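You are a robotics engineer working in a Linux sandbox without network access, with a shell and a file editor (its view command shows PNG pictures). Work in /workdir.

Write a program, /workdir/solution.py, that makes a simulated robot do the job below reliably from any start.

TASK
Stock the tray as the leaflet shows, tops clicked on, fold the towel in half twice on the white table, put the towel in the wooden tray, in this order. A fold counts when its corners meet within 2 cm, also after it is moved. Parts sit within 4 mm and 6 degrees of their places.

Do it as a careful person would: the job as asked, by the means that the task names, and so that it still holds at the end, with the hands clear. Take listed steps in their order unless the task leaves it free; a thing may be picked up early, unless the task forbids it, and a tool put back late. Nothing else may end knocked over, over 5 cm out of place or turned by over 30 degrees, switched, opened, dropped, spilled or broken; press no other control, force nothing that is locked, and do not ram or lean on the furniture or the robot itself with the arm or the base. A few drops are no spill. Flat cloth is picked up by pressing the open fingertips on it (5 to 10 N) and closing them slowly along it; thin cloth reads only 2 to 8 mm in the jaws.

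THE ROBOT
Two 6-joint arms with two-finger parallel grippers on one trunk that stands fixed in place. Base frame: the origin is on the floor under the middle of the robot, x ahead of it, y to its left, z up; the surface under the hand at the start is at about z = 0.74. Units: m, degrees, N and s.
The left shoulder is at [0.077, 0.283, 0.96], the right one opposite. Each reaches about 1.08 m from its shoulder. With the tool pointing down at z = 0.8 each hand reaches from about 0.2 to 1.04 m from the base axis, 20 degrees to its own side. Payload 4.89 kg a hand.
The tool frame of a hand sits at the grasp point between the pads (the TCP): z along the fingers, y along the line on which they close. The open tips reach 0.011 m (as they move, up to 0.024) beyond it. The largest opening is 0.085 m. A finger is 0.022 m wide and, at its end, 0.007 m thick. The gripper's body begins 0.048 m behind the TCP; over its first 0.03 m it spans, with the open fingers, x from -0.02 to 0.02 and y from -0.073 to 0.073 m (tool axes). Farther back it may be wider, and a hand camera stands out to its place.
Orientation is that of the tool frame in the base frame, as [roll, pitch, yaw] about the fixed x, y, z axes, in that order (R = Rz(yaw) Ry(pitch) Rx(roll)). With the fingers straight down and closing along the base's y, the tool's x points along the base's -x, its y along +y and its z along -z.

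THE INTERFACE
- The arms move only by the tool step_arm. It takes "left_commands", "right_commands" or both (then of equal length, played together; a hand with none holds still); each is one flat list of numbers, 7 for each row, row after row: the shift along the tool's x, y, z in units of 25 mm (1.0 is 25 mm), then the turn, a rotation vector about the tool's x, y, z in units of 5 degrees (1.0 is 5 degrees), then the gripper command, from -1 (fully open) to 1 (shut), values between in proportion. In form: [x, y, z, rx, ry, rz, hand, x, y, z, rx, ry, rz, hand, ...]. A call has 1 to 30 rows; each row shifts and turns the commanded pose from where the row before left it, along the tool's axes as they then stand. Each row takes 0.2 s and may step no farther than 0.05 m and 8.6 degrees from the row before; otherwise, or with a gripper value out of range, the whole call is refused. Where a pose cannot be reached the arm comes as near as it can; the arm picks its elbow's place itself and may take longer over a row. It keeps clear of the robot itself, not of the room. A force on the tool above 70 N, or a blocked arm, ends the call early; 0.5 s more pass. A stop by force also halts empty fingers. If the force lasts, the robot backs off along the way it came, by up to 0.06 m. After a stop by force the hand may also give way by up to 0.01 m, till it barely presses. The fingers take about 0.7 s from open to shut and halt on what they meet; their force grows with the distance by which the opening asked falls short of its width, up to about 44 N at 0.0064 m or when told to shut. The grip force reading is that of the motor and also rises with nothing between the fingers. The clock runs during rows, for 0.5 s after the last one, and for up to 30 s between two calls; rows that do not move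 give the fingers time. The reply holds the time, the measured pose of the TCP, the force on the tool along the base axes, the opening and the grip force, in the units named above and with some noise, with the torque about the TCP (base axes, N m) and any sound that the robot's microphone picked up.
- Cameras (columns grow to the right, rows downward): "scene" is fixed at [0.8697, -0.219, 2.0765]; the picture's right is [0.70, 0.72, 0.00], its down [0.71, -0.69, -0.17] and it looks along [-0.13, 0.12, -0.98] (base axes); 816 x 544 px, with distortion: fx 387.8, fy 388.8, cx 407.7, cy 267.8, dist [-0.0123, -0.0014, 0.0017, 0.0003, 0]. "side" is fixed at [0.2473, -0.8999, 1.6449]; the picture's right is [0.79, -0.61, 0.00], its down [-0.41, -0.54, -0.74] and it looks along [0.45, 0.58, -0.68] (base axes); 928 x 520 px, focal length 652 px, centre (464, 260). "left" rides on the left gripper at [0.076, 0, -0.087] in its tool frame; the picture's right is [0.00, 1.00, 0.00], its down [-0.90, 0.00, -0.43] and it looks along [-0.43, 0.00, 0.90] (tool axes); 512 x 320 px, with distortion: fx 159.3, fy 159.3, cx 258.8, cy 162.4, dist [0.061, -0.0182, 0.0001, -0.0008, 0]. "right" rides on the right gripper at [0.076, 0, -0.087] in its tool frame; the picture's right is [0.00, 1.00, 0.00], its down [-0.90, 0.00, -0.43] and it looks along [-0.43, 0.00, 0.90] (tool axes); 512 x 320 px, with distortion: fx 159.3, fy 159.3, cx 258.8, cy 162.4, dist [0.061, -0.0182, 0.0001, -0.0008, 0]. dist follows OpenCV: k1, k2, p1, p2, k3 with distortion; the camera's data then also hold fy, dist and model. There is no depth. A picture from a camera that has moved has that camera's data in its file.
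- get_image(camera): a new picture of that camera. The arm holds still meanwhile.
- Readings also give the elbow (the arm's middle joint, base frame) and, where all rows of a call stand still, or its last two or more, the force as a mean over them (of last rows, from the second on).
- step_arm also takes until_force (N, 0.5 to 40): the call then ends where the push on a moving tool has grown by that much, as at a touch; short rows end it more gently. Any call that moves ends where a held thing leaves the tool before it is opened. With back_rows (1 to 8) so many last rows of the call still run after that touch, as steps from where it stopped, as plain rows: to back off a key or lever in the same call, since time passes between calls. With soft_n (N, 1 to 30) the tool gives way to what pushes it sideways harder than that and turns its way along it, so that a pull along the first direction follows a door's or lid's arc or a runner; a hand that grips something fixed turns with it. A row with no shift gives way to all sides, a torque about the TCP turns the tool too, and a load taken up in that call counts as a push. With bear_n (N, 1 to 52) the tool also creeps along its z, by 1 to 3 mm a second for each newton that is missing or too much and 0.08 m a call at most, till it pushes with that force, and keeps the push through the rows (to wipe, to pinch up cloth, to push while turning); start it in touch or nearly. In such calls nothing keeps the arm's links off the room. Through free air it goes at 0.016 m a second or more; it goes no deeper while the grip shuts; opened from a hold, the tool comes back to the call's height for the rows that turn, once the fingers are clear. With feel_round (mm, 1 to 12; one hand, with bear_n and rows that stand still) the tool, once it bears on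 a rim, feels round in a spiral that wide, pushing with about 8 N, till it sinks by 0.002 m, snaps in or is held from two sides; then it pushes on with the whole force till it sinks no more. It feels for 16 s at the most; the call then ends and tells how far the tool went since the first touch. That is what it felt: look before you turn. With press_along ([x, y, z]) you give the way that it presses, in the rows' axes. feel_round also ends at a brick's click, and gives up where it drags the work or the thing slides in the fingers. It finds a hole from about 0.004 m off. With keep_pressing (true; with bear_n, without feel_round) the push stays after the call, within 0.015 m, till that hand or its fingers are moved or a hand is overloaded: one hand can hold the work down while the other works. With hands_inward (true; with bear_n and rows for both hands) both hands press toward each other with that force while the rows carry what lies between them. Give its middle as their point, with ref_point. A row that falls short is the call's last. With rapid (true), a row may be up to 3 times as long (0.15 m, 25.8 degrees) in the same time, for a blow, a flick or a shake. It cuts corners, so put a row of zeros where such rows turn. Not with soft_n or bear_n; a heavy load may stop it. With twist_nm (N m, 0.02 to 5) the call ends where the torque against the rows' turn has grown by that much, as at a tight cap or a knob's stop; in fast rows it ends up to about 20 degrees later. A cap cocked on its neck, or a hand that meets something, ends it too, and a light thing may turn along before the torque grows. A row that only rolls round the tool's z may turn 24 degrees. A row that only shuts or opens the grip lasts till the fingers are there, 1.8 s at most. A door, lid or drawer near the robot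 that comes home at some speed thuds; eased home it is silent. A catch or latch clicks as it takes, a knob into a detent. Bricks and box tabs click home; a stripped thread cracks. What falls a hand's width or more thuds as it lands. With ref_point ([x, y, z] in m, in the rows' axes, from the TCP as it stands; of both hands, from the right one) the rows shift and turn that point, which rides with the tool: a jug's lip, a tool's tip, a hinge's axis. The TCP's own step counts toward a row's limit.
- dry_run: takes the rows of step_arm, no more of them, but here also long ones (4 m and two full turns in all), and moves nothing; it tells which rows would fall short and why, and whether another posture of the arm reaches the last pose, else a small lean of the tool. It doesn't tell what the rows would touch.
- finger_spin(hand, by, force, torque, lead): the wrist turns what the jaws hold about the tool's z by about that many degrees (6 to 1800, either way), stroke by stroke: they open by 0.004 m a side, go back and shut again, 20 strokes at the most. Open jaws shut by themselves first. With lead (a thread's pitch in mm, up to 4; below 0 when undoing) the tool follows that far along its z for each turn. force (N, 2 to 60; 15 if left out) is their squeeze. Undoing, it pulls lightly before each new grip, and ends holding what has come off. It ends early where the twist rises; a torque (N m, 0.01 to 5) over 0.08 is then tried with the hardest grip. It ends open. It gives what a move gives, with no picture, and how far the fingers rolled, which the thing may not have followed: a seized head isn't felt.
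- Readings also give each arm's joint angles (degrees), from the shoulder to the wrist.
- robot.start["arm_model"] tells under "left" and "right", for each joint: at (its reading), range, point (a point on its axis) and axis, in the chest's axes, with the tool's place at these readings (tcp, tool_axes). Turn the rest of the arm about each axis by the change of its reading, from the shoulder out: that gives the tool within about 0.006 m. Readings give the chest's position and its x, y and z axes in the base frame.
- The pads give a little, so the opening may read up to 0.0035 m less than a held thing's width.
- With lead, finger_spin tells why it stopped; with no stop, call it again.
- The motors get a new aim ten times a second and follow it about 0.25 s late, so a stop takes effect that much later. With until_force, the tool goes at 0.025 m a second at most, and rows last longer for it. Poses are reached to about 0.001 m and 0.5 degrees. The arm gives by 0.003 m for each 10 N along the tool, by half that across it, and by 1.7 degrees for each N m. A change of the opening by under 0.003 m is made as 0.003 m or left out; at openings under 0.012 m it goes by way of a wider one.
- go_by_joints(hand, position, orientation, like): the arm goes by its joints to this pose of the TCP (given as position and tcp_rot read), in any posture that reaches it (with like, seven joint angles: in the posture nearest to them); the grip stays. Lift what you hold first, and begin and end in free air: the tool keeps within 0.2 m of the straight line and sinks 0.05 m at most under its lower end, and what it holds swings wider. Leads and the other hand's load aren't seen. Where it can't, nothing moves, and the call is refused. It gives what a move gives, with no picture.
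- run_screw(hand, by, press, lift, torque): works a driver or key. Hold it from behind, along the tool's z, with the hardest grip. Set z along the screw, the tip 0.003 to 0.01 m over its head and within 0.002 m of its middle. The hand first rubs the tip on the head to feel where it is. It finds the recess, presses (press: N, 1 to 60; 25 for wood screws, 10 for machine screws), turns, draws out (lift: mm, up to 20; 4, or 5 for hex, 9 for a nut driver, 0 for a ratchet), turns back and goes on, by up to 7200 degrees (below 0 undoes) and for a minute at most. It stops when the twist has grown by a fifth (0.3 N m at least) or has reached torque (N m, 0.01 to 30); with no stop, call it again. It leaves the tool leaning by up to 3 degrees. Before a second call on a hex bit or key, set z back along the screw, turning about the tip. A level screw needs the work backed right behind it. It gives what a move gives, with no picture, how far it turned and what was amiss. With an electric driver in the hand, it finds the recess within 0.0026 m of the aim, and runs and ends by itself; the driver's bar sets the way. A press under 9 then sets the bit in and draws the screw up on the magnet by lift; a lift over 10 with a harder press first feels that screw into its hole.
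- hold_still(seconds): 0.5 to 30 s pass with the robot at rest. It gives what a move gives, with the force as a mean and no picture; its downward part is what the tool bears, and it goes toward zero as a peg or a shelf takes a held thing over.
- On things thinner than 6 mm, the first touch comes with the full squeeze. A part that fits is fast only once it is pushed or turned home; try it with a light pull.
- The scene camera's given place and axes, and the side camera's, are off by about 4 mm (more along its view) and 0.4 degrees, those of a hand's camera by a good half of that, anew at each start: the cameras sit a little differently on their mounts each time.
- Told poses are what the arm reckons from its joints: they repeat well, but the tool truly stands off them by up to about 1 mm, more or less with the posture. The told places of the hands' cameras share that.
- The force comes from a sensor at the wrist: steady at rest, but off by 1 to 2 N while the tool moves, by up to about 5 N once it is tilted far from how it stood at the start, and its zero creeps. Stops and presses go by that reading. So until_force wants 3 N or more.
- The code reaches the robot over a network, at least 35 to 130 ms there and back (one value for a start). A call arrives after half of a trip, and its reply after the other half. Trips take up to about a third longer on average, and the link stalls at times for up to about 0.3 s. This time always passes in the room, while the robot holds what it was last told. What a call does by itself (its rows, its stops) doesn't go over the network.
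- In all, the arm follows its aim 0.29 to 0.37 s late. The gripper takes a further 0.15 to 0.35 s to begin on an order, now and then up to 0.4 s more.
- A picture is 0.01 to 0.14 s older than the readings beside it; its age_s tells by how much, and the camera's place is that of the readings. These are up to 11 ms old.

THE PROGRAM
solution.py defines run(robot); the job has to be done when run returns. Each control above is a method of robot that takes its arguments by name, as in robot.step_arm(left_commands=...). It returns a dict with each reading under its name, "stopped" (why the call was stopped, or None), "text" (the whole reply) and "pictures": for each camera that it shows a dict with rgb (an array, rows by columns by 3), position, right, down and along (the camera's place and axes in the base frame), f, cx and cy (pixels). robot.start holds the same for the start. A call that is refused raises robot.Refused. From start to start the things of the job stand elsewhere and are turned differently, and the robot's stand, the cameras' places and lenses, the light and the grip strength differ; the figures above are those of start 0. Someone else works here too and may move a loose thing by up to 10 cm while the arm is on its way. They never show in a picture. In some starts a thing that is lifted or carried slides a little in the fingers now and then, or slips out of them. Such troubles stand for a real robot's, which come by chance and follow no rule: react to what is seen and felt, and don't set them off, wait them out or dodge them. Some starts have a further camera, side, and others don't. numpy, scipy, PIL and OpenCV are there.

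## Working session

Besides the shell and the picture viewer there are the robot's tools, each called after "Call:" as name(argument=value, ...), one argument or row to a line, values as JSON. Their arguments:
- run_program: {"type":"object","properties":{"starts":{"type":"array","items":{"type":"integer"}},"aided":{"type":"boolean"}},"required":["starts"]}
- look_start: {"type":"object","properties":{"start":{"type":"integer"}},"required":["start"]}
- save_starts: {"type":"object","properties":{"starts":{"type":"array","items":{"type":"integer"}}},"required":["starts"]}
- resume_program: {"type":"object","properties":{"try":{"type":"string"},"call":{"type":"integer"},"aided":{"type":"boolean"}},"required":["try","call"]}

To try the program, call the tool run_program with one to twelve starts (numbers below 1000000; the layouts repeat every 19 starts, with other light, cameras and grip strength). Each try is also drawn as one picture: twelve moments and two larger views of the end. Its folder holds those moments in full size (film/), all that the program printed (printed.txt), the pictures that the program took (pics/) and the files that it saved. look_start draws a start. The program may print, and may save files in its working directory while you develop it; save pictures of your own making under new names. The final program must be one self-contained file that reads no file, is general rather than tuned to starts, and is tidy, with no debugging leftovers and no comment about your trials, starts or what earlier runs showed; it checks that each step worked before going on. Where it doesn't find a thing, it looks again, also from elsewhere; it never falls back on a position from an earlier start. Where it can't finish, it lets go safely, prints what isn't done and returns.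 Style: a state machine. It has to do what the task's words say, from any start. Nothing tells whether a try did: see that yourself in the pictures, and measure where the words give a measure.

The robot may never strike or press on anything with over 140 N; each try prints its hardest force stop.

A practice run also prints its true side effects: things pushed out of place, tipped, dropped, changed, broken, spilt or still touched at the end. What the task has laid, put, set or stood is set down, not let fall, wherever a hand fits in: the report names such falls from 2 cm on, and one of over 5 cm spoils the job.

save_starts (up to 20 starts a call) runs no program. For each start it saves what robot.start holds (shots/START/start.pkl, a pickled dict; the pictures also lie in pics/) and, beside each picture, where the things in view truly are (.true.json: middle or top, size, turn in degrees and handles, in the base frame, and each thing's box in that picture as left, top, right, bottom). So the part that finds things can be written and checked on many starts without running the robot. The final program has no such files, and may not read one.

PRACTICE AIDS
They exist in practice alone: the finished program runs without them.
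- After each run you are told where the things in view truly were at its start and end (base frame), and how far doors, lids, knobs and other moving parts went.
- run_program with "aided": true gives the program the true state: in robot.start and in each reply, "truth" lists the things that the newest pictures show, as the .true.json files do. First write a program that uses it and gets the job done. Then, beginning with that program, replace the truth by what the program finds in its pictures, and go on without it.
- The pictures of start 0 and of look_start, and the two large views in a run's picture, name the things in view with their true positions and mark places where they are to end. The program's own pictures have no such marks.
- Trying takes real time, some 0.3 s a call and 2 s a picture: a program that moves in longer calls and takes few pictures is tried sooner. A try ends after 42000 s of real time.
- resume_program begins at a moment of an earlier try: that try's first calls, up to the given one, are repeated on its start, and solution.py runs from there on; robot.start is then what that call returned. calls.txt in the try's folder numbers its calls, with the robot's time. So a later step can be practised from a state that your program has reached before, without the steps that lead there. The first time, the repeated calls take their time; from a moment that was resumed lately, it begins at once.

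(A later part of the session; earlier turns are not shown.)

```bash
cd /workdir && cat dev/src/i_towel.py dev/src/z_main.py
```

```text
# ---------------------------------------------------------------- folding the towel

SIZES = [(LONG, SHORT), (SHORT, LONG / 2), (SHORT / 2, LONG / 2)]      # ahead and across, by the number of folds
MEET, FLAW = 0.014, 400


class Folder(Stocker):
    """The states that spread the towel, fold it and put it in the tray."""

    def __init__(self, robot):
        super().__init__(robot)
        self.holder, self.rounds, self.turns, self.folds = "left", 0, 0, 0
        self.corners, self.under, self.points, self.neat = {}, {}, {}, False

    def axis(self, z):
        return at([max(self.spot(0.14)[0], 0.73), self.spot(0, 0.06)[1]], z)

    def waiting(self, hand):
        return reaching(hand, self.axis(1.15), 0, 0.17)

    def stocked(self):
        self.room.towel = np.zeros((0, 4))
        return self.gather

    def gather(self):
        self.holder, self.rounds = self.pinch_up(), 0
        return self.hang

    def regroup(self):
        """Begins the spreading anew, from where a hand still holds the towel."""
        holders = [hand for hand in HANDS if self.holds(hand)]
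        if len(holders) > 1:
            self.rig.grip(holders.pop(), 0.04)
        self.both(self.lifted(HANDS, 0.95), pace=0.5)
        self.holder, self.rounds, self.folds = (*holders, "left")[0], 0, 0
        return self.hang if holders else self.gather

    def hang(self):
        """Lets the towel hang from one hand, with the other ready before it."""
        holder, taker = self.holder, OTHER[self.holder]
        up = {hand: within(hand, pose) for hand, pose in self.lifted(HANDS, 1.1).items()}
        self.both(up, {holder: leaning(holder, self.axis(HANG_Z[holder])), taker: self.waiting(taker)}, openings={taker: OPEN}, pace=0.6, rest=3)
        if not self.holds(holder):
            raise Trouble("the towel fell from the jaws")
        return self.take_tip

    def swings(self, hand, end):
        """The ways from which the hand can come at the end of the hanging towel."""
        able, holding = [], whole_arm(OTHER[hand], self.rig.pose(OTHER[hand]))
        for swing in range(-40, 31, 10):
            poses = [reaching(hand, end + rise * UP, swing, back, pitch) for rise, back, pitch in ((0.03, 0.13, 77), (-0.04, 0.11, 90), (0, 0, 90))]
            if self.room.clearance(hand, poses, hand_spheres(OPEN)) > 0.04 and min(between(whole_arm(hand, pose), holding) for pose in poses) > 0.05:
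                able.append(swing)
        if not able:
            raise Trouble("the end of the hanging towel is out of reach")
        return able

    def take_tip(self):
        """The free hand rises round the lowest end of the hanging towel, which is a corner, and takes it."""
        rig, holder, taker = self.rig, self.holder, OTHER[self.holder]
        top, views = self.tip(holder), []
        self.rounds += 1
        if self.rounds > 9 or not self.holds(holder):
            raise Trouble("no corner of the towel could be taken")
        end, _ = lowest_end([self.view(taker)], top)
        end = at(top, 1.27 if end is None else max(end[2], 1.0))
        able = self.swings(taker, end)
        swings = able[-1], able[len(able) // 2], able[0]
        for swing in swings:
            rig.go(taker, reaching(taker, end + 0.03 * UP, swing, 0.13), rest=2)
            views.append(self.view(taker))
        end, widths = lowest_end(views, top)
        if end is not None and apart(end, top) < 0.12:
            swing = min(self.swings(taker, end), key=lambda swing: abs(swing - swings[np.argmin(widths)]))
            rig.go(taker, reaching(taker, end - 0.04 * UP, swing, 0.11, 90), reaching(taker, end - 0.04 * UP, swing, 0.004, 90), pace=0.7)
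            rig.go(taker, reaching(taker, end + 0.018 * UP, swing, 0.004, 90), pace=0.25, rest=1)
            rig.play({taker: [rig.pose(taker)] * 6}, {taker: [0.06, 0.04, 0.02, 0, 0, 0]})
            if self.holds(taker):
                return self.lay_diagonal if top[2] - end[2] > 0.41 else self.swap
            rig.grip(taker, OPEN)
            rig.go(taker, reaching(taker, end - 0.03 * UP, swing, 0.11, 90), pace=0.7)
        yaw = azimuth(holder, top) + (0, 65, -65)[self.rounds % 3]
        self.both({holder: leaning(holder, self.axis(HANG_Z[holder]), yaw), taker: self.waiting(taker)}, pace=0.6, rest=4)
        return self.take_tip

    def swap(self):
        """The hand that held the towel leaves it to the other one."""
        holder, taker = self.holder, OTHER[self.holder]
        self.carry({hand: tipped(self.axis(1.16 if hand == holder else 1.26) + 0.09 * SIDE[hand] * LEFT,
                                 tool(-25 * SIDE[hand], 45)) for hand in HANDS}, pace=0.6)
        self.rig.grip(holder, OPEN)
        self.holder = taker
        return self.hang

    def lay_diagonal(self):
        """Stretches the towel between two opposite corners and lays it down, the other two trailing."""
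        self.grips, self.lines = TIP_GRIPS, {hand: self.spot(0, 0.06 + 0.19 * SIDE[hand])[1] for hand in HANDS}
        self.carry(self.stage(0.1, 0.4, 90), pace=0.5, rest=1)
        if self.stretch(np.hypot(LONG, SHORT)) < 0.425:
            return self.swap
        self.lines = {hand: y - 0.02 * SIDE[hand] for hand, y in self.lines.items()}
        self.drape(0.24, 0.09)
        return self.take_flap

    def take_flap(self):
        """One hand lets go and takes the trailing corner that shares a short edge with the other hand's."""
        rig, middle = self.rig, (self.tip("left") + self.tip("right")) / 2
        outward = {hand: 180 - 12 * SIDE[hand] for hand in HANDS}
        cloths = {hand: Cloth(self.view(hand), at(middle + [-0.14, 0.12 * SIDE[hand], 0], TABLE_Z + 0.002), 0.12) for hand in HANDS}
        tips = {hand: cloth.extreme(outward[hand]) for hand, cloth in cloths.items() if cloth.there or not cloths[OTHER[hand]].there}
        side = min(tips, key=lambda hand: tips[hand][0])
        hand, inward = OTHER[side], -heading(outward[side])
        self.carry(self.stage(0.29, 0.03, 90), pace=0.3)
        rig.grip(hand, 0.04, rows=2)
        for _ in range(2):
            cloth = self.cloths({hand: tips[side] - 0.03 * SIDE[side] * LEFT}, 0.1)[hand]
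            corner = cloth.corner(outward[side])
            point = corner.point + 0.035 * inward if corner.neat else cloth.extreme(outward[side]) + 0.027 * inward
            if self.pinch(hand, point, 78 * SIDE[side], 0.038, 0.015):
                return self.spread
        raise Trouble("the towel's third corner did not come up in the jaws")

    def spread(self):
        """Lays the towel out from the two corners of a short edge."""
        self.lines = {hand: self.spot(0, 0.09 * SIDE[hand])[1] for hand in HANDS}
        self.carry(self.lifted(HANDS, 0.92), self.stage(0.1, LONG + 0.05, 90), pace=0.5, rest=1)
        if not 0.17 < self.stretch(SHORT + 0.03) < SHORT + 0.015:
            raise Trouble("the hands do not hold a short edge of the towel")
        self.drape(LONG - 0.02, 0.03)
        self.draw_back()
        self.turns = 0
        return self.leave_flat

    def draw_back(self):
        """Draws up what still hangs over the table's edge, then holds the towel's end over its near half."""
        half = SIZES[self.folds][0] / 2 - 0.015
        rises = [(0.255, 0.07)] if self.folds else [(0.3, 0.08), (0.3, 0.235), (0.28, 0.18)]
        self.carry(*(self.stage(*place, 90) for place in rises + [(0.04 + 0.75 * half, 0.8 * half)]), pace=0.35, rest=2)

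    def leave_flat(self):
        """Lays the held end down, pointing away, so that the near end can be taken."""
        self.carry(self.stage(0.2, 0.075, 90), self.stage(0.27, 0.012, 102), pace=0.35)
        self.let_slide([0.025, 0, 0.025])
        return self.take_edge

    def near_places(self):
        """Where the towel's near corners should lie."""
        return {hand: self.spot(0.03, SIZES[self.folds][1] / 2 * SIDE[hand], 0.001 + 0.003 * self.folds) for hand in HANDS}

    def near_corners(self, cloths):
        """The towel's near corners, and whether the edge between them lies flat."""
        corners = {hand: (cloth.stacked if self.folds else cloth.corner)(OUTWARD[hand]) for hand, cloth in cloths.items()}
        gap = apart(corners["left"].point, corners["right"].point)
        neat = all(corner.neat for corner in corners.values()) and abs(gap - SIZES[self.folds][1]) < (0.02 if self.folds else 0.012)
        if self.folds and not neat or not 0.18 < gap < SHORT + 0.04:
            raise Trouble("the towel's near edge does not lie as it should")
        return corners, neat

    def take_edge(self):
        """Brings the near edge over the table's edge and takes its corners by their faces."""
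        self.corners, self.neat = self.near_corners(self.cloths(self.near_places()))
        self.turns += 1
        if self.turns > 6:
            raise Trouble("the towel does not come to lie flat")

        def find(cloth, hand):
            if not self.corners[hand].neat:
                return cloth.extreme(180 - 30 * SIDE[hand])
            return cloth.flattened(OUTWARD[hand], cloth.outline(OUTWARD[hand]), self.corners[hand].pattern)

        points = {hand: corner.point for hand, corner in self.corners.items()}
        gap, overhang = apart(*points.values()), 0.019 if self.folds else 0.016
        self.points = self.bring_out(points, {hand: self.spot(-overhang, gap / 2 * SIDE[hand], p[2] - TABLE_Z) for hand, p in points.items()}, find)
        if self.scoop({hand: p[1] - 0.022 * SIDE[hand] for hand, p in self.points.items()}):
            return self.stow if self.folds == 2 else self.lay_out
        self.let_slide(-0.04 * AHEAD)
        return self.take_edge

    def lay_out(self):
        """Turns the towel over, which draws its other end flat."""
        long, wide = SIZES[self.folds]
        self.carry(self.stage(0.0, 0.1, 70), self.stage(0.02, 0.25, 90), self.stage(0.0, long + 0.04, 90), pace=0.5)
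        self.stretch(wide)
        self.drape(long - 0.02, 0.012)
        if self.neat:
            return self.fold_over
        self.draw_back()
        return self.leave_flat

    def fold_over(self):
        """The held corners are brought back onto the near ones."""
        half, places = SIZES[self.folds][0] / 2 - 0.015, self.near_places()
        held = {hand: Cloth(self.view(hand), at(self.tip(hand), places[hand][2])).beyond(SIDE[hand], self.tip(hand), self.corners[hand].pattern[::-1])
                for hand in HANDS}
        self.draw_back()
        self.under, neat = self.near_corners({hand: Cloth(self.view(hand), places[hand]) for hand in HANDS})
        if not neat:
            return self.leave_flat
        across = np.mean([self.under[hand].point[1] - held[hand][1] - self.lines[hand] for hand in HANDS])
        self.lines = {hand: y + across for hand, y in self.lines.items()}
        ahead = {hand: self.under[hand].point[0] + held[hand][0] + 0.002 - self.spot(0)[0] for hand in HANDS}
        self.carry(*({hand: self.stage(ahead[hand] + more, height, dip)[hand] for hand in HANDS}
                     for more, height, dip in ((0.54 * half, 0.75 * half, 75), (0.15 * half, 0.42 * half, 60), (0, 0.014 + 0.003 * self.folds, DIP))),
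                   pace=0.3, rest=1)
        self.let_slide(-0.045 * AHEAD)
        return self.check_fold

    def check_fold(self):
        """The corners that were laid have to lie flat and on those under them."""
        for hand, cloth in self.cloths({hand: corner.point + 0.003 * UP for hand, corner in self.under.items()}).items():
            self.corners[hand] = cloth.uppermost(OUTWARD[hand], cloth.outline(OUTWARD[hand]), self.corners[hand].pattern)
        if any(apart(corner.point, self.under[hand].point) > MEET or corner.flaw > FLAW for hand, corner in self.corners.items()):
            raise Trouble("the corners of the fold do not meet")
        self.folds, self.turns = self.folds + 1, 0
        return self.turn_round if self.folds == 1 else self.take_edge

    def turn_round(self):
        """Turns the once folded towel a quarter round on the table, under the fingertips of both hands."""
        left, right = (self.corners[hand].point for hand in HANDS)
        skew = bearing(left - right) - 90
        middle = (left + right) / 2 + LONG / 4 * heading(skew)
        self.press_on({hand: middle + SIDE[hand] * turn(UP, skew) @ [-0.07, 0.107, 0] for hand in HANDS}, 45)
        poses, shift, stages = {hand: self.rig.pose(hand) for hand in HANDS}, at(self.spot(0.18) - middle, 0), []
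        for share in np.linspace(0, 1, 13)[1:]:
            T = turn(UP, -share * (90 + skew))
            stages.append({hand: (middle + shift * min(2.5 * share, 1) + T @ (p - middle), T @ R) for hand, (p, R) in poses.items()})
        self.both(*stages, pace=0.4, bear_n=4, rest=1)
        return self.take_edge

    def stow(self):
        """Carries the towel to the tray and lays it in, its folded edge first."""
        goal = at(self.room.tray, TRAY_FLOOR) + turn(UP, self.room.tray[2]) @ HOLLOW_MIDDLE
        hang, floor = SHORT / 2 - 0.027, TRAY_FLOOR - TABLE_Z
        far = goal[0] - self.spot(0)[0] + SHORT / 4 - 0.008
        self.carry(self.stage(0.02, 0.09, 60), self.stage(far - 0.04, 0.19, 75), pace=0.4)
        self.lines = {hand: y + goal[1] - np.mean([p[1] for p in self.points.values()]) for hand, y in self.lines.items()}
        self.carry(self.stage(far - 0.04, 0.19, 75), self.stage(far, 0.17, 75), pace=0.4, rest=3)
        self.carry(*(self.stage(far - hang * np.cos(a), floor + 0.014 + hang * np.sin(a), DIP + 25 * np.sin(a)) for a in np.radians([90, 70, 50, 25, 0])),
                   pace=0.25, rest=1)
        self.let_slide([-0.032, 0, 0.014])
        self.points = {"right": goal + 0.008 * UP}
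        return self.check_tray

    def check_tray(self):
        """The towel has to lie in the tray's compartment, no larger than it was folded."""
        self.both(self.lifted(HANDS, 0.9), pace=0.6)
        self.rig.go("left", PARKED["left"])
        points = self.cloths(self.points)["right"].points
        size = np.diff(np.percentile(points @ turn(UP, self.room.tray[2])[:2, :2], [0.2, 99.8], axis=0), axis=0)[0]
        if np.percentile(self.room.in_hollow(np.c_[points, points[:, 0]]), 0.2) < -0.006 or np.abs(size - [SHORT / 2, LONG / 2]).max() > 0.028:
            raise Trouble("the towel does not lie folded in the tray")
        return self.finish

    def finish(self):
        self.travel(OPEN, **PARKED)


# ---------------------------------------------------------------- the whole job

PATIENCE = 14       # troubles borne in the stocking, and as many again with the towel


class Job(Folder):
    def run(self):
        state, troubles, rounds = self.overview, Counter(), Counter()
        while state:
            try:
                rounds[state.__name__] += 1
                if rounds[state.__name__] > {"uncover": 4, "make_room": 8}.get(state.__name__, 80):
                    raise Trouble(f"{state.__name__} does not help")
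                state = state()
            except (Trouble, self.rig.robot.Refused) as trouble:
                print(trouble)
                troubles[bool(self.steps)] += 1
                if troubles[bool(self.steps)] > PATIENCE:
                    return self.give_up()
                state = self.regroup if not self.steps else self.overview if state in (self.overview, self.calibrate) else self.recover

    def give_up(self):
        """Lets go safely and tells what is not done."""
        undone = [f"the {name} for well {well + 1}" for name, well in self.steps] + ["a fold of the towel"] * (2 - self.folds)
        print("Not done: " + ", ".join(undone + ["the towel in the tray"]))
        for hand in HANDS if self.room else ():
            try:
                if self.has(hand):
                    self.set_down(hand)
                elif self.holds(hand):
                    self.lay_heap(hand, self.spot(0.2))
                self.travel(OPEN, **{hand: PARKED[hand]})
            except (Trouble, self.rig.robot.Refused) as trouble:
                print(trouble)


def run(robot):
    Job(robot).run()
```

```bash
cd /workdir && cat dev/src/d_room.py dev/src/e_worker.py dev/src/f_cloth.py
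```

```text
# ---------------------------------------------------------------- keeping clear of things

PARKED = {"left": (np.array([0.36, 0.42, 1.15]), tool(10)), "right": (np.array([0.36, -0.5, 1.15]), tool(-20))}
SEAT = {"pourer": 0.09, "top": 0.051}       # the height of its foot over that of its bearer
STRAY, SPOUT, PLUG = 0.1, 0.0065, 0.014


@dataclass
class Grasp:
    pose: tuple
    width: float        # what the jaws read once they hold the part
    opening: float      # their opening on the way there


def box_gap(points, place, size, top):
    d = np.abs((points - at(place, TABLE_Z)) @ turn(UP, place[2])) - [*size / 2, top - TABLE_Z]
    return np.linalg.norm(np.maximum(d, 0), axis=-1) + np.minimum(d.max(axis=-1), 0)


def post_gap(points, posts):
    """The distance of each point to the nearest upright cylinder (rows of x, y, radius, top)."""
    side = np.hypot(points[:, :1] - posts[:, 0], points[:, 1:2] - posts[:, 1]) - posts[:, 2]
    over = points[:, 2:3] - posts[:, 3]
    gap = np.hypot(np.maximum(side, 0), np.maximum(over, 0)) + np.minimum(np.maximum(side, over), 0)
    return gap.min(axis=1, initial=1.0)


def halfway(start, goal):
    """The orientation halfway between two poses, by the short way round and by the long one."""
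    half = sweep([start, goal], 2)[0][1]
    return half, turn(UP, 180) @ half


class Room:
    """What is known to stand where, and the poses and ways that keep clear of it."""

    def __init__(self, table, tray, holder, leaflet):
        self.table, self.tray, self.holder, self.leaflet = table, tray, holder, leaflet
        self.loose, self.done, self.towel = [], [], np.zeros((0, 4))

    def well(self, k, z=TRAY_FLOOR):
        return at(self.tray, z) + turn(UP, self.tray[2]) @ WELLS[k]

    def seated(self, step):
        """The part of a step as it stands in its place."""
        name, well = step
        return Part(name, self.well(well) + SEAT.get(name, 0) * UP, np.eye(3))

    def posts(self, target=None, towel=True, wary=0.0):
        """The posts of all parts but the target, and of the towel. wary: how far loose parts may have strayed."""
        loose = [part.posts() + [0, 0, wary, 0] for part in self.loose if part is not target]
        return np.vstack(loose + [self.seated(step).posts() for step in self.done] + [self.towel[:len(self.towel) * towel]])

    def in_hollow(self, points):
        """How far each point lies inside the walls of the tray's compartment."""
        local = (points - at(self.tray, 0)) @ turn(UP, self.tray[2]) - HOLLOW_MIDDLE
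        return (HOLLOW / 2 - np.abs(local[..., :2])).min(axis=-1)

    def floor(self, points):
        return np.where(self.in_hollow(points) > 0, TRAY_FLOOR, TABLE_Z)

    def ground(self, xy):
        return at(xy, self.floor(at(xy, 0)))

    def fixed_gap(self, points):
        """The distance of each point to the tray's sides, the holder, the leaflet and the walls."""
        back, across, up = ((points - at(self.leaflet, TABLE_Z)) @ turn(UP, self.leaflet[2])).T
        sides, inside = np.c_[0.485 * up - 0.875 * (back + 0.1), np.abs(across) - 0.215, up - 0.27], self.in_hollow(points)
        tray = np.where(inside > 0, np.hypot(inside, np.maximum(points[:, 2] - TRAY_TOP, 0)), box_gap(points, self.tray, TRAY, TRAY_TOP))
        return np.min([tray, box_gap(points, self.holder, HOLDER, TABLE_Z + 0.02),
                       np.linalg.norm(np.maximum(sides, 0), axis=1) + np.minimum(sides.max(axis=1), 0),
                       self.table[0] + 0.35 - points[:, 0], self.table[1] + 0.68 - points[:, 1]], axis=0)

    def free_gap(self, points):
        """The distance of each point to all that stands or lies on the table, and to the table's edges."""
        return np.min([self.fixed_gap(points), post_gap(points, self.posts()), (TABLE / 2 - np.abs(points[:, :2] - self.table)).min(axis=1)], axis=0)

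    def gap(self, spheres, **options):
        """The least distance of these spheres to anything."""
        gaps = np.minimum(self.fixed_gap(spheres[:, :3]), post_gap(spheres[:, :3], self.posts(**options))) - spheres[:, 3]
        return min(gaps.min(), 10 * (spheres[:, 2] - spheres[:, 3] - self.floor(spheres[:, :3])).min())

    def clearance(self, hand, poses, spheres, bend=16, **options):
        """The least gap of the arm and these spheres of its hand over the poses; below 0 if one is out of reach."""
        postures = [posture(hand, pose, bend) for pose in poses]
        if None in postures or np.abs(np.diff([roll for roll, _ in postures])).max(initial=0) > 90:
            return -1.0
        swept = np.vstack([np.vstack([arm_spheres(hand, pose), carried(spheres, pose)]) for pose in poses])
        return min(self.gap(swept, **options), between(swept, whole_arm(OTHER[hand], PARKED[OTHER[hand]])) - 0.05)

    def way(self, hand, start, goal, spheres):
        """Poses that lead from start to goal over whatever is in the way."""
        tried = []
        for rise, half in product(np.arange(0, 0.36, 0.02), halfway(start, goal)):
            a, b = (within(hand, (at(p, max(p[2], min(start[0][2], goal[0][2]) + rise)), R)) for p, R in (start, goal))
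            way = [a, within(hand, ((a[0] + b[0]) / 2, half)), b]
            gap = self.clearance(hand, sweep(way, int(2 * length(way)) + 2), spheres, 6, wary=STRAY)
            if gap > 0.012:
                return way + [goal]
            tried.append((gap, way + [goal]))
        gap, way = max(tried, key=lambda t: t[0])
        if gap < -0.02:
            raise Trouble(f"no clear way for the {hand} hand")
        return way

    def toll(self, hand, chart):
        """How unwelcome each cell is to a load: for what it would be lifted over, near the table's edges, and where the arm is ill at ease."""
        points, posts = chart.points(TABLE_Z + 0.01).reshape(-1, 3), self.posts()
        side = np.hypot(points[:, :1] - posts[:, 0], points[:, 1:2] - posts[:, 1]) - posts[:, 2]
        lift = (ramp(side - np.maximum(posts[:, 3] - 0.8, 0), 0.055, 0.04) * (posts[:, 3] - TABLE_Z)).max(axis=1, initial=0)
        lift += 0.026 * ramp(self.fixed_gap(points), 0.055, 0.04) + 0.25 * ramp(self.fixed_gap(points + 0.15 * UP), 0.1, 0.07)
        inside = (TABLE / 2 - np.abs(points[:, :2] - self.table)).min(axis=1)
        reach = np.linalg.norm(points[:, :2] - [0.06, 0.42 * SIDE[hand]], axis=1)
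        awkward = 40 * ramp(reach, 0.88, 0.92) + 30 * ramp(points[:, 1] - self.table[1], 0.47, 0.56)
        return (1 + 200 * lift) * (1 + 2 * ramp(inside, 0.17, 0.06)) + 150 * ramp(inside, 0.052, 0.025) + awkward

    def skimming(self, hand, pose, spheres, margin):
        """The least height at which a pose keeps this margin, with the load a little above the ground; inf if there is none."""
        p, R = pose
        least = self.floor(p) + 0.01 - (spheres[:, :3] @ R[2] - spheres[:, 3]).min()
        margin = min(margin, abs(self.clearance(hand, [(at(p, least + 0.12), R)], spheres, 6)) / 2)
        return next((z for z in least + np.arange(0, 0.25, 0.005) if self.clearance(hand, [(at(p, z), R)], spheres, 6) > margin), np.inf)

    def low_way(self, hand, start, goal, spheres):
        """The way for a load: low over the table, and round things rather than over them."""
        chart = Chart(self.table - TABLE / 2, self.table + TABLE / 2, 0.01)
        places = chart.route(self.toll(hand, chart), start[0], goal[0])
        for half in halfway(start, goal):
            turns = Slerp([0, 0.5, 1], Rotation.from_matrix([start[1], half, goal[1]]))(np.linspace(0, 1, len(places))).as_matrix()
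            level = [(at(xy, 0), R) for xy, R in zip(places, turns)]
            level = level[:1] + sweep(level, int(3 * length(level)) + 2)
            z = np.array([self.skimming(hand, pose, spheres, min(0.002 + 0.25 * apart(pose[0], start[0]), 0.012)) for pose in level])
            z[[0, -1]] = np.maximum(z[[0, -1]], [start[0][2], goal[0][2]])
            if np.isfinite(z).all():
                steps = np.abs(np.arange(len(z)) - np.arange(len(z))[:, None])
                way = [raised(pose, height) for pose, height in zip(level, (z - 0.02 * np.maximum(steps - 1, 0)).max(axis=1))]
                if self.clearance(hand, way, spheres, 6) > 0:
                    return way + [goal]
        return self.way(hand, start, goal, spheres)

    def lookout(self, hand, point, like, opening, distance=0.125):
        """A pose near the orientation like whose camera sees the point from as straight above as may be."""
        out, spheres, options = azimuth(hand, point), hand_spheres(opening), []
        for R in [like] + [turn(heading(out - 90), lean) @ tool(out + yaw) for lean in (0, 15, 30, 45) for yaw in range(-150, 151, 30)]:
            for slant in (0, 12, 24, 36, 48):
                sight = turn(heading(out - 90), slant) @ -UP
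                across, down, along = CAMERA_AXES @ R.T @ sight
                if abs(across) < 0.7 * along and -0.65 * along < down < -0.1 * along:
                    options += [(2 * slant + 0.2 * angle_between(R, like) + 400 * more, (point - (distance + more) * sight - R @ CAMERA, R))
                                for more in (0, 0.02, 0.04, 0.06, 0.08, 0.1, 0.14)]
        for _, pose in sorted(options, key=lambda o: o[0]):
            if self.clearance(hand, [pose], spheres, 22, wary=STRAY) > 0.014:
                return pose
        raise Trouble(f"no place for the {hand} hand to look from")

    def grasp(self, hand, part, options):
        """Of the options (cost, pose, width), the grasp with the best mix of cost and room; None if none is safe."""
        for play in (0.018, 0.01, 0.007):
            scored = []
            for cost, pose, width in options:
                spheres = hand_spheres(width + play)
                gap = self.clearance(hand, [pose, raised(pose, 0.1)], spheres, target=part, towel=False)
                body = carried(spheres[18:], pose)
                if gap > 0.002 and (post_gap(body[:, :3], part.posts()) - body[:, 3]).min() > 0.003:
                    cloth = (post_gap(carried(spheres, pose)[:, :3], self.towel) - spheres[:, 3]).min()
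                    scored.append((cost + 4000 * max(0.015 - gap, 0) + 1500 * max(0.01 - cloth, 0), Grasp(pose, width, width + play)))
            if scored:
                return min(scored, key=lambda s: s[0])[1]
        return None

    def plain_grasp(self, hand, part, like, pitches=(0, 12, -12, 25, -25, 38, 50)):
        """A grasp across the part, with as little lean as may be."""
        kind, floor = part.kind, self.floor(part.middle())
        yaws = bearing(part.axes[:, 2]) + np.array([0, 180]) if part.lying else np.arange(0, 360, 15)
        if part.name == "pourer":
            holds = [(cost, part.point(along), kind.tips, width)
                     for cost, along, width in ((0, 0.0165, kind.width), (20, 0.009, kind.width), (30, -0.003, PLUG), (40, 0.035, SPOUT))]
        else:
            holds = [(0, part.point(0.035), 0.008, kind.width) if part.lying else (0, part.foot, kind.tips, kind.width)]
        options = [(cost + abs(pitch), pinching(point, floor + tips, yaw, pitch, width), width)
                   for cost, point, tips, width in holds for yaw in yaws for pitch in pitches]
        return self.grasp(hand, part, [(cost + 0.1 * angle_between(pose[1], like), pose, width) for cost, pose, width in options])

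    def final_grasp(self, part):
        """The grasp with which the right hand can fit the part; None if there is none."""
        if not part.lying:
            return self.plain_grasp("right", part, tool(70), [0]) if part.upright else None
        along, tips, width = (0.035, 0.0015, SPOUT) if part.name == "pourer" else (0.038, 0.007, part.kind.width)
        pose = pinching(part.point(along), self.floor(part.middle()) + tips, bearing(part.axes[:, 2]), -45, width)
        return self.grasp("right", part, [(0, pose, width)])


def pinching(point, tips, yaw, pitch, width):
    """The pose whose fingertips end at height tips, their lower corner at the point if they lean."""
    R = tool(yaw, pitch)
    corner = 0.008 * np.clip(pitch / 30, -1, 1)
    drop = abs((0.011 * np.sign(pitch) - corner) * np.sin(np.radians(pitch)))
    return at(point, tips + drop) - R @ [corner, 0, tip_reach(width)], R


# ---------------------------------------------------------------- looking, going, taking and setting down

ORIGIN = np.zeros(3), np.eye(3)


class Worker:
    def __init__(self, robot):
        self.rig, self.room = Rig(robot), None
        self.mount = {camera: np.zeros(6) for camera in ("left", "right", "scene", "side")}
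        self.held, self.taken, self.fallen = dict.fromkeys(HANDS), {}, set()

    def view(self, camera):
        view = View(self.rig.picture(camera), self.mount[camera])
        for hand in HANDS:
            pose, spheres = self.rig.pose(hand), hand_spheres(min(self.rig.width(hand), OPEN))
            view.hide(carried(spheres[:-5] if hand == camera else spheres, pose) + [0, 0, 0, 0.002])
            if hand != camera:
                view.hide(arm_spheres(hand, pose) + [0, 0, 0, 0.008])
        return view

    def bulk(self, hand, opening=0.0):
        """The spheres of a hand with what it holds, or with all the room between its fingers, in tool axes."""
        width = min(max(self.rig.width(hand), opening), OPEN)
        inner = [self.held[hand].spheres()] if self.held[hand] else [hand_spheres(share * width)[:18] for share in (0, 0.33, 0.66)]
        return np.vstack([hand_spheres(width)] + inner)

    def way(self, hand, goal, opening=0.0):
        plan = self.room.low_way if self.held[hand] else self.room.way
        return plan(hand, self.rig.pose(hand), goal, self.bulk(hand, opening))

    def travel(self, opening=None, **goals):
        """Takes the named hands to their poses over whatever is in the way; an idle hand makes room first."""
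        ways = {hand: self.way(hand, goal, opening or 0.0) for hand, goal in goals.items()}
        for hand, way in ways.items():
            idle, there = OTHER[hand], whole_arm(OTHER[hand], self.rig.pose(OTHER[hand]))
            if idle not in goals and goals[hand] is not PARKED[hand] and effort(self.rig.pose(idle), PARKED[idle]) > 0.5 \
                    and min(between(whole_arm(hand, pose), there) for pose in sweep(way, 12)) < 0.1:
                self.travel(**{idle: PARKED[idle]})
        openings = {}
        for hand in ways if opening is not None else ():
            if opening > self.rig.opening[hand] and ways[hand][0][0][2] > self.rig.pose(hand)[0][2] + 0.01:
                self.rig.go(hand, ways[hand].pop(0))
            openings[hand] = opening
        self.follow(ways, openings)

    def follow(self, ways, openings):
        def short():
            return max(np.linalg.norm(self.rig.pose(hand)[0] - way[-1][0]) for hand, way in ways.items())

        stopped = self.rig.move(ways, 0.45 if any(self.held[hand] for hand in ways) else 1.0, openings, rest=1)
        if not stopped and short() > 0.002:
            stopped = self.rig.settle(ways)
        if stopped or short() > 0.012:
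            raise Trouble(f"a hand did not get where it should ({stopped})")

    def safe(self, hand, p, R=None):
        """The pose at p, raised till it is well clear of everything."""
        for rise in np.arange(0, 0.2, 0.02):
            pose = leaning(hand, p + rise * UP, 0) if R is None else (p + rise * UP, R)
            if self.room.clearance(hand, [pose], hand_spheres(OPEN)) > 0.025:
                return pose
        return PARKED[hand]

    def examine(self, hand, part, like, opening=OPEN):
        """Looks at a part from close above and corrects its pose. Returns whether it is there."""
        room, misses = self.room, 0
        for _ in range(4):
            point = part.point(part.kind.telling) if part.upright or part.name == "pourer" else part.middle()
            distance = 0.17 if part.lying and part.name != "pourer" else 0.125
            self.travel(opening, **{hand: room.lookout(hand, point, like, opening, distance + 0.02 * misses)})
            view = self.view(hand)
            if part.name == "pourer":
                chart = Chart(point - 0.045, point + 0.045, 0.001)
                plug = chart.peaks(likeness("pourer", chart, view)[0] * chart.near(point, 0.025))[0][1]
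                seen = fit_part([view], "pourer", resting("pourer", room.ground(plug)), 0.0048)
            else:
                seen = fit_part([view], part.name, resting(part.name, room.ground(point), part.name in self.fallen), 0.02)
            if seen.score < part.kind.sure:
                if misses:
                    return False
                like, misses = turn(UP, -50 * SIDE[hand]) @ like, 1
                continue
            off = apart(seen.foot, part.foot)
            part.foot, part.axes, part.score = seen.foot, seen.axes, seen.score
            if off < (0.005 if part.name in self.fallen else 0.015):
                break
        return True

    def has(self, hand):
        """Whether the hand still holds its part."""
        return self.held[hand] is not None and self.rig.width(hand) > self.taken[hand].width / 2

    def lower(self, hand, pose):
        """Goes down to a pose, slowly at the end, till something bears. Returns how far above the pose that was."""
        if not self.rig.go(hand, raised(pose, 0.004), pace=0.1, until_force=5):
            self.rig.go(hand, raised(pose, -0.009), pace=0.03, until_force=4)
        return self.rig.pose(hand)[0][2] - pose[0][2]

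    def shut_on(self, hand, part, grasp):
        """Shuts the jaws on a part and notes how it sits in them."""
        self.rig.grip(hand, 0.0)
        if not grasp.width - 0.0055 < self.rig.width(hand) < grasp.width + 0.003:
            self.rig.grip(hand, grasp.opening)
            raise Trouble(f"the {part.name} is not in the jaws")
        held = part.moved(self.rig.pose(hand), ORIGIN)
        self.held[hand] = Part(part.name, held.foot * [1, 0, 1], frame(held.axes[:, 2] * [1, 0, 1]))
        self.taken[hand] = grasp

    def take(self, hand, part, grasp):
        self.travel(grasp.opening, **{hand: raised(grasp.pose, part.posts()[:, 3].max() + 0.04 - grasp.pose[0][2])})
        if self.rig.go(hand, grasp.pose, pace=0.1, until_force=6, rest=1):
            self.rig.shift(hand, 0.05 * UP)
            raise Trouble(f"the fingers met something on the way to the {part.name}")
        self.shut_on(hand, part, grasp)
        self.room.loose.remove(part)
        self.rig.shift(hand, 0.01 * UP, pace=0.15)

    def let_go(self, hand):
        """Opens the hand a little and draws it back along its fingers, till they are clear of the part."""
        depth = tip_reach(0) + 0.012 - self.held[hand].spheres()[:, 2].min()
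        self.rig.grip(hand, self.rig.width(hand) + 0.016, rows=3)
        self.held[hand] = None
        self.rig.shift(hand, -depth * self.rig.pose(hand)[1][:, 2], pace=0.4)


# ---------------------------------------------------------------- seeing the towel

LONG, SHORT, CHECK = 0.44, 0.293, 0.0493
LONG_MARGINS, SHORT_MARGINS = (0.0075, 0.039), (0.015, 0.0305)     # from an edge to the first stripe along it
PATTERNS = [(a, b)[::order] for a in LONG_MARGINS for b in SHORT_MARGINS for order in (1, -1)]


def redness(colours):
    """0 off the towel's stripes, 0.05 to 0.2 on them and more than twice that where they cross."""
    r, g, b = np.moveaxis(colours, -1, 0)
    return np.float32((r - g) / (r + g + 0.03) * ramp(r - g, 0.02, 0.05) * ramp((g - b) / (np.maximum(r - b, 0) + 0.02), 0.36, 0.24))


def largest(mask, link):
    """The largest patch of a mask, its pieces linked over the kernel link."""
    count, labels, stats, _ = cv2.connectedComponentsWithStats(cv2.dilate(np.uint8(mask), link))
    return mask & (labels == 1 + stats[1:, cv2.CC_STAT_AREA].argmax()) if count > 1 else mask


def edge_ways(outward):
    """The ways out over the two edges of a corner that points toward this bearing."""
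    return np.array([heading(outward + a)[:2] for a in (-45, 45)])


@dataclass
class Corner:
    point: np.ndarray
    pattern: tuple      # the margins at the edges to the right and to the left of the way in which it points
    flaw: float         # the area (mm2) on which the stripes are not as on a flat corner

    @property
    def neat(self):
        return self.flaw < 50


class Cloth:
    """The towel as a view sees it lying round a point."""

    def __init__(self, view, point, reach=0.2):
        self.chart, self.z = Chart(point - reach, point + reach, 0.001), point[2]
        colours, self.seen = self.chart.draw(view, self.z)
        self.red = redness(colours) * self.seen
        stripes = largest(cv2.morphologyEx(np.uint8(self.red > 0.055), cv2.MORPH_OPEN, self.chart.disc(0.002)) > 0, self.chart.disc(0.004))
        smooth, ring = cv2.GaussianBlur(self.red, (0, 0), 1.2), cv2.circle(np.zeros((51, 51), np.uint8), (25, 25), 25, 1)
        _, _, stats, middles = cv2.connectedComponentsWithStats(np.uint8(stripes & (smooth > np.clip(1.7 * cv2.dilate(smooth, ring), 0.1, 0.33))))
        self.crossings = self.chart.low + middles[1:][stats[1:, cv2.CC_STAT_AREA] > 70, ::-1] * self.chart.step
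        self.points = self.chart.xy[stripes]
        self.there = len(self.points) > 150

    def extreme(self, outward):
        """The red point that stands out farthest toward this bearing."""
        if not self.there:
            raise Trouble("the towel is not where it should be")
        return at(self.points[np.argsort(self.points @ heading(outward)[:2])[-12:]].mean(0), self.z)

    def outline(self, outward):
        """The corner of all that is red, for cloth that lies about square to the table."""
        near = self.points[np.linalg.norm(self.points - self.extreme(outward)[:2], axis=1) < 0.065]
        signs = np.sign(heading(outward)[:2])
        return at(np.sort(near * signs, axis=0)[-10:].mean(0) * signs, self.z)

    def crossing(self, near):
        if not len(self.crossings):
            raise Trouble("the towel's checks are not to be seen")
        return self.crossings[np.linalg.norm(self.crossings - near, axis=1).argmin()]

    def fit(self, crossing, outward, pattern, border):
        """The corner of this pattern beyond a crossing. border: the width that is to be bare round it."""
        ways = edge_ways(outward)
        steps = np.array([crossing - self.crossing(crossing - CHECK * way) for way in ways]) / CHECK
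        if np.linalg.norm(steps - ways, axis=1).max() > 0.5 or min(pattern) < 0:
            return Corner(self.extreme(outward), pattern, np.inf)
        point = crossing + pattern @ unit(steps)
        inside = np.stack(np.meshgrid(*[np.arange(-border, a + CHECK + 0.008, 0.001) for a in pattern]), -1)
        off = np.abs((inside - pattern + CHECK / 2) % CHECK - CHECK / 2).min(-1)
        places = crossing + (pattern - inside) @ steps
        red, seen = self.chart.read(self.red, places), self.chart.read(self.seen, places) > 0.5
        stripe, bare = (off < 0.005) & (inside.min(-1) > 0.003), (off > 0.0115) | (inside.min(-1) < -0.003)
        wrong = stripe & seen & (red < 0.025) | bare & (red > 0.1)
        return Corner(at(point, self.z), pattern, np.count_nonzero(wrong))

    def corner(self, outward):
        """The corner of a single layer that points toward this bearing."""
        crossing = self.crossing(1000 * heading(outward)[:2])
        best = min((self.fit(crossing, outward, pattern, 0.02) for pattern in PATTERNS), key=lambda corner: corner.flaw)
        return best if best.neat else Corner(self.extreme(180 + (outward - 180) * 2 / 3), best.pattern, best.flaw)

    def stacked(self, outward):
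        """The corner of several layers that points toward this bearing. Its stripes may be five times as flawed."""
        point, ways = self.outline(outward), edge_ways(outward)
        crossing = self.crossing(point[:2] - 0.037 * ways.sum(0))
        pattern = tuple(ways @ (point[:2] - crossing))
        corner = self.fit(crossing, outward, pattern, 0.02)
        return Corner(point, pattern, corner.flaw / 5)

    def uppermost(self, outward, near, pattern):
        """The corner of the uppermost layer, which has this pattern and lies near that point."""
        return self.fit(self.crossing(near[:2] - pattern @ edge_ways(outward)), outward, pattern, 0.0)

    def skew(self, near):
        """By how many degrees the stripes near a point are turned from the base's axes."""
        close = self.crossings[np.linalg.norm(self.crossings - near[:2], axis=1) < 0.125] @ [1, 1j]
        steps = (close[:, None] - close).ravel()
        return np.degrees(np.angle(np.sum(steps[np.abs(np.abs(steps) - CHECK) < 0.006] ** 4))) / 4

    def flattened(self, outward, near, pattern):
        """Where a corner that droops or is held up near that point would lie flat, told from a crossing well inside it."""
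        ways = edge_ways(outward + self.skew(near))
        inner = near[:2] - (np.array(pattern) + CHECK) @ ways
        return near + at(((ways @ (self.crossing(inner) - inner) + CHECK / 2) % CHECK - CHECK / 2) @ ways, 0)

    def beyond(self, side, tip, pattern):
        """How far the corner that is held at tip reaches beyond it, ahead and to the left, along the stripes."""
        axes = turn(UP, self.skew(tip))
        ahead = (self.flattened(45 * side, at(tip + [0.025, 0.015 * side, 0], self.z), pattern) - tip) @ axes[:, 0]
        along, across = ((self.points - tip[:2]) @ axes[:2, :2]).T
        return ahead, side * np.sort(side * across[(along > -0.1) & (along < -0.025)])[-20:].mean()


def hanging(view, top):
    """The rays to the stripes of the cloth that hangs from top, and where they pass its plumb line; None if it is not seen."""
    red = cv2.morphologyEx(np.uint8((redness(view.rgb / view.white) > 0.07) * view.free), cv2.MORPH_OPEN, np.ones((2, 2)))
    rays, ahead = view.rays(np.dstack(np.indices(red.shape, float)[::-1])), at(top - view.position, 0)
    points = view.position + rays * (ahead @ ahead / np.maximum(rays @ ahead, 1e-6))[..., None]
    cloth = largest((red > 0) & (np.linalg.norm((points - top)[..., :2], axis=-1) < 0.13) & (points[..., 2] > top[2] - 0.55), np.ones((25, 25)))
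    return points[cloth] if np.count_nonzero(cloth) > 100 else None


def lowest_end(views, top):
    """Where the stripes of the cloth that hangs from top end, and how wide each view sees it just above."""
    rows, ends, widths = list(0.05 * np.c_[np.eye(2), top[:2]]), [], []
    for view in views:
        points = hanging(view, top)
        if points is None:
            return None, []
        end = points[np.argsort(points[:, 2])[:15]].mean(0)
        across = unit(np.cross(UP, end - view.position))
        rows.append([*across[:2], across @ end])
        ends.append(end)
        widths.append(np.ptp(points[points[:, 2] < end[2] + 0.03] @ across))
    xy = np.linalg.lstsq(np.array(rows)[:, :2], np.array(rows)[:, 2], rcond=None)[0]
    heights = [v.position[2] + (end - v.position)[2] * apart(xy, v.position) / apart(end, v.position) for v, end in zip(views, ends)]
    return at(xy, np.median(heights)), widths
```

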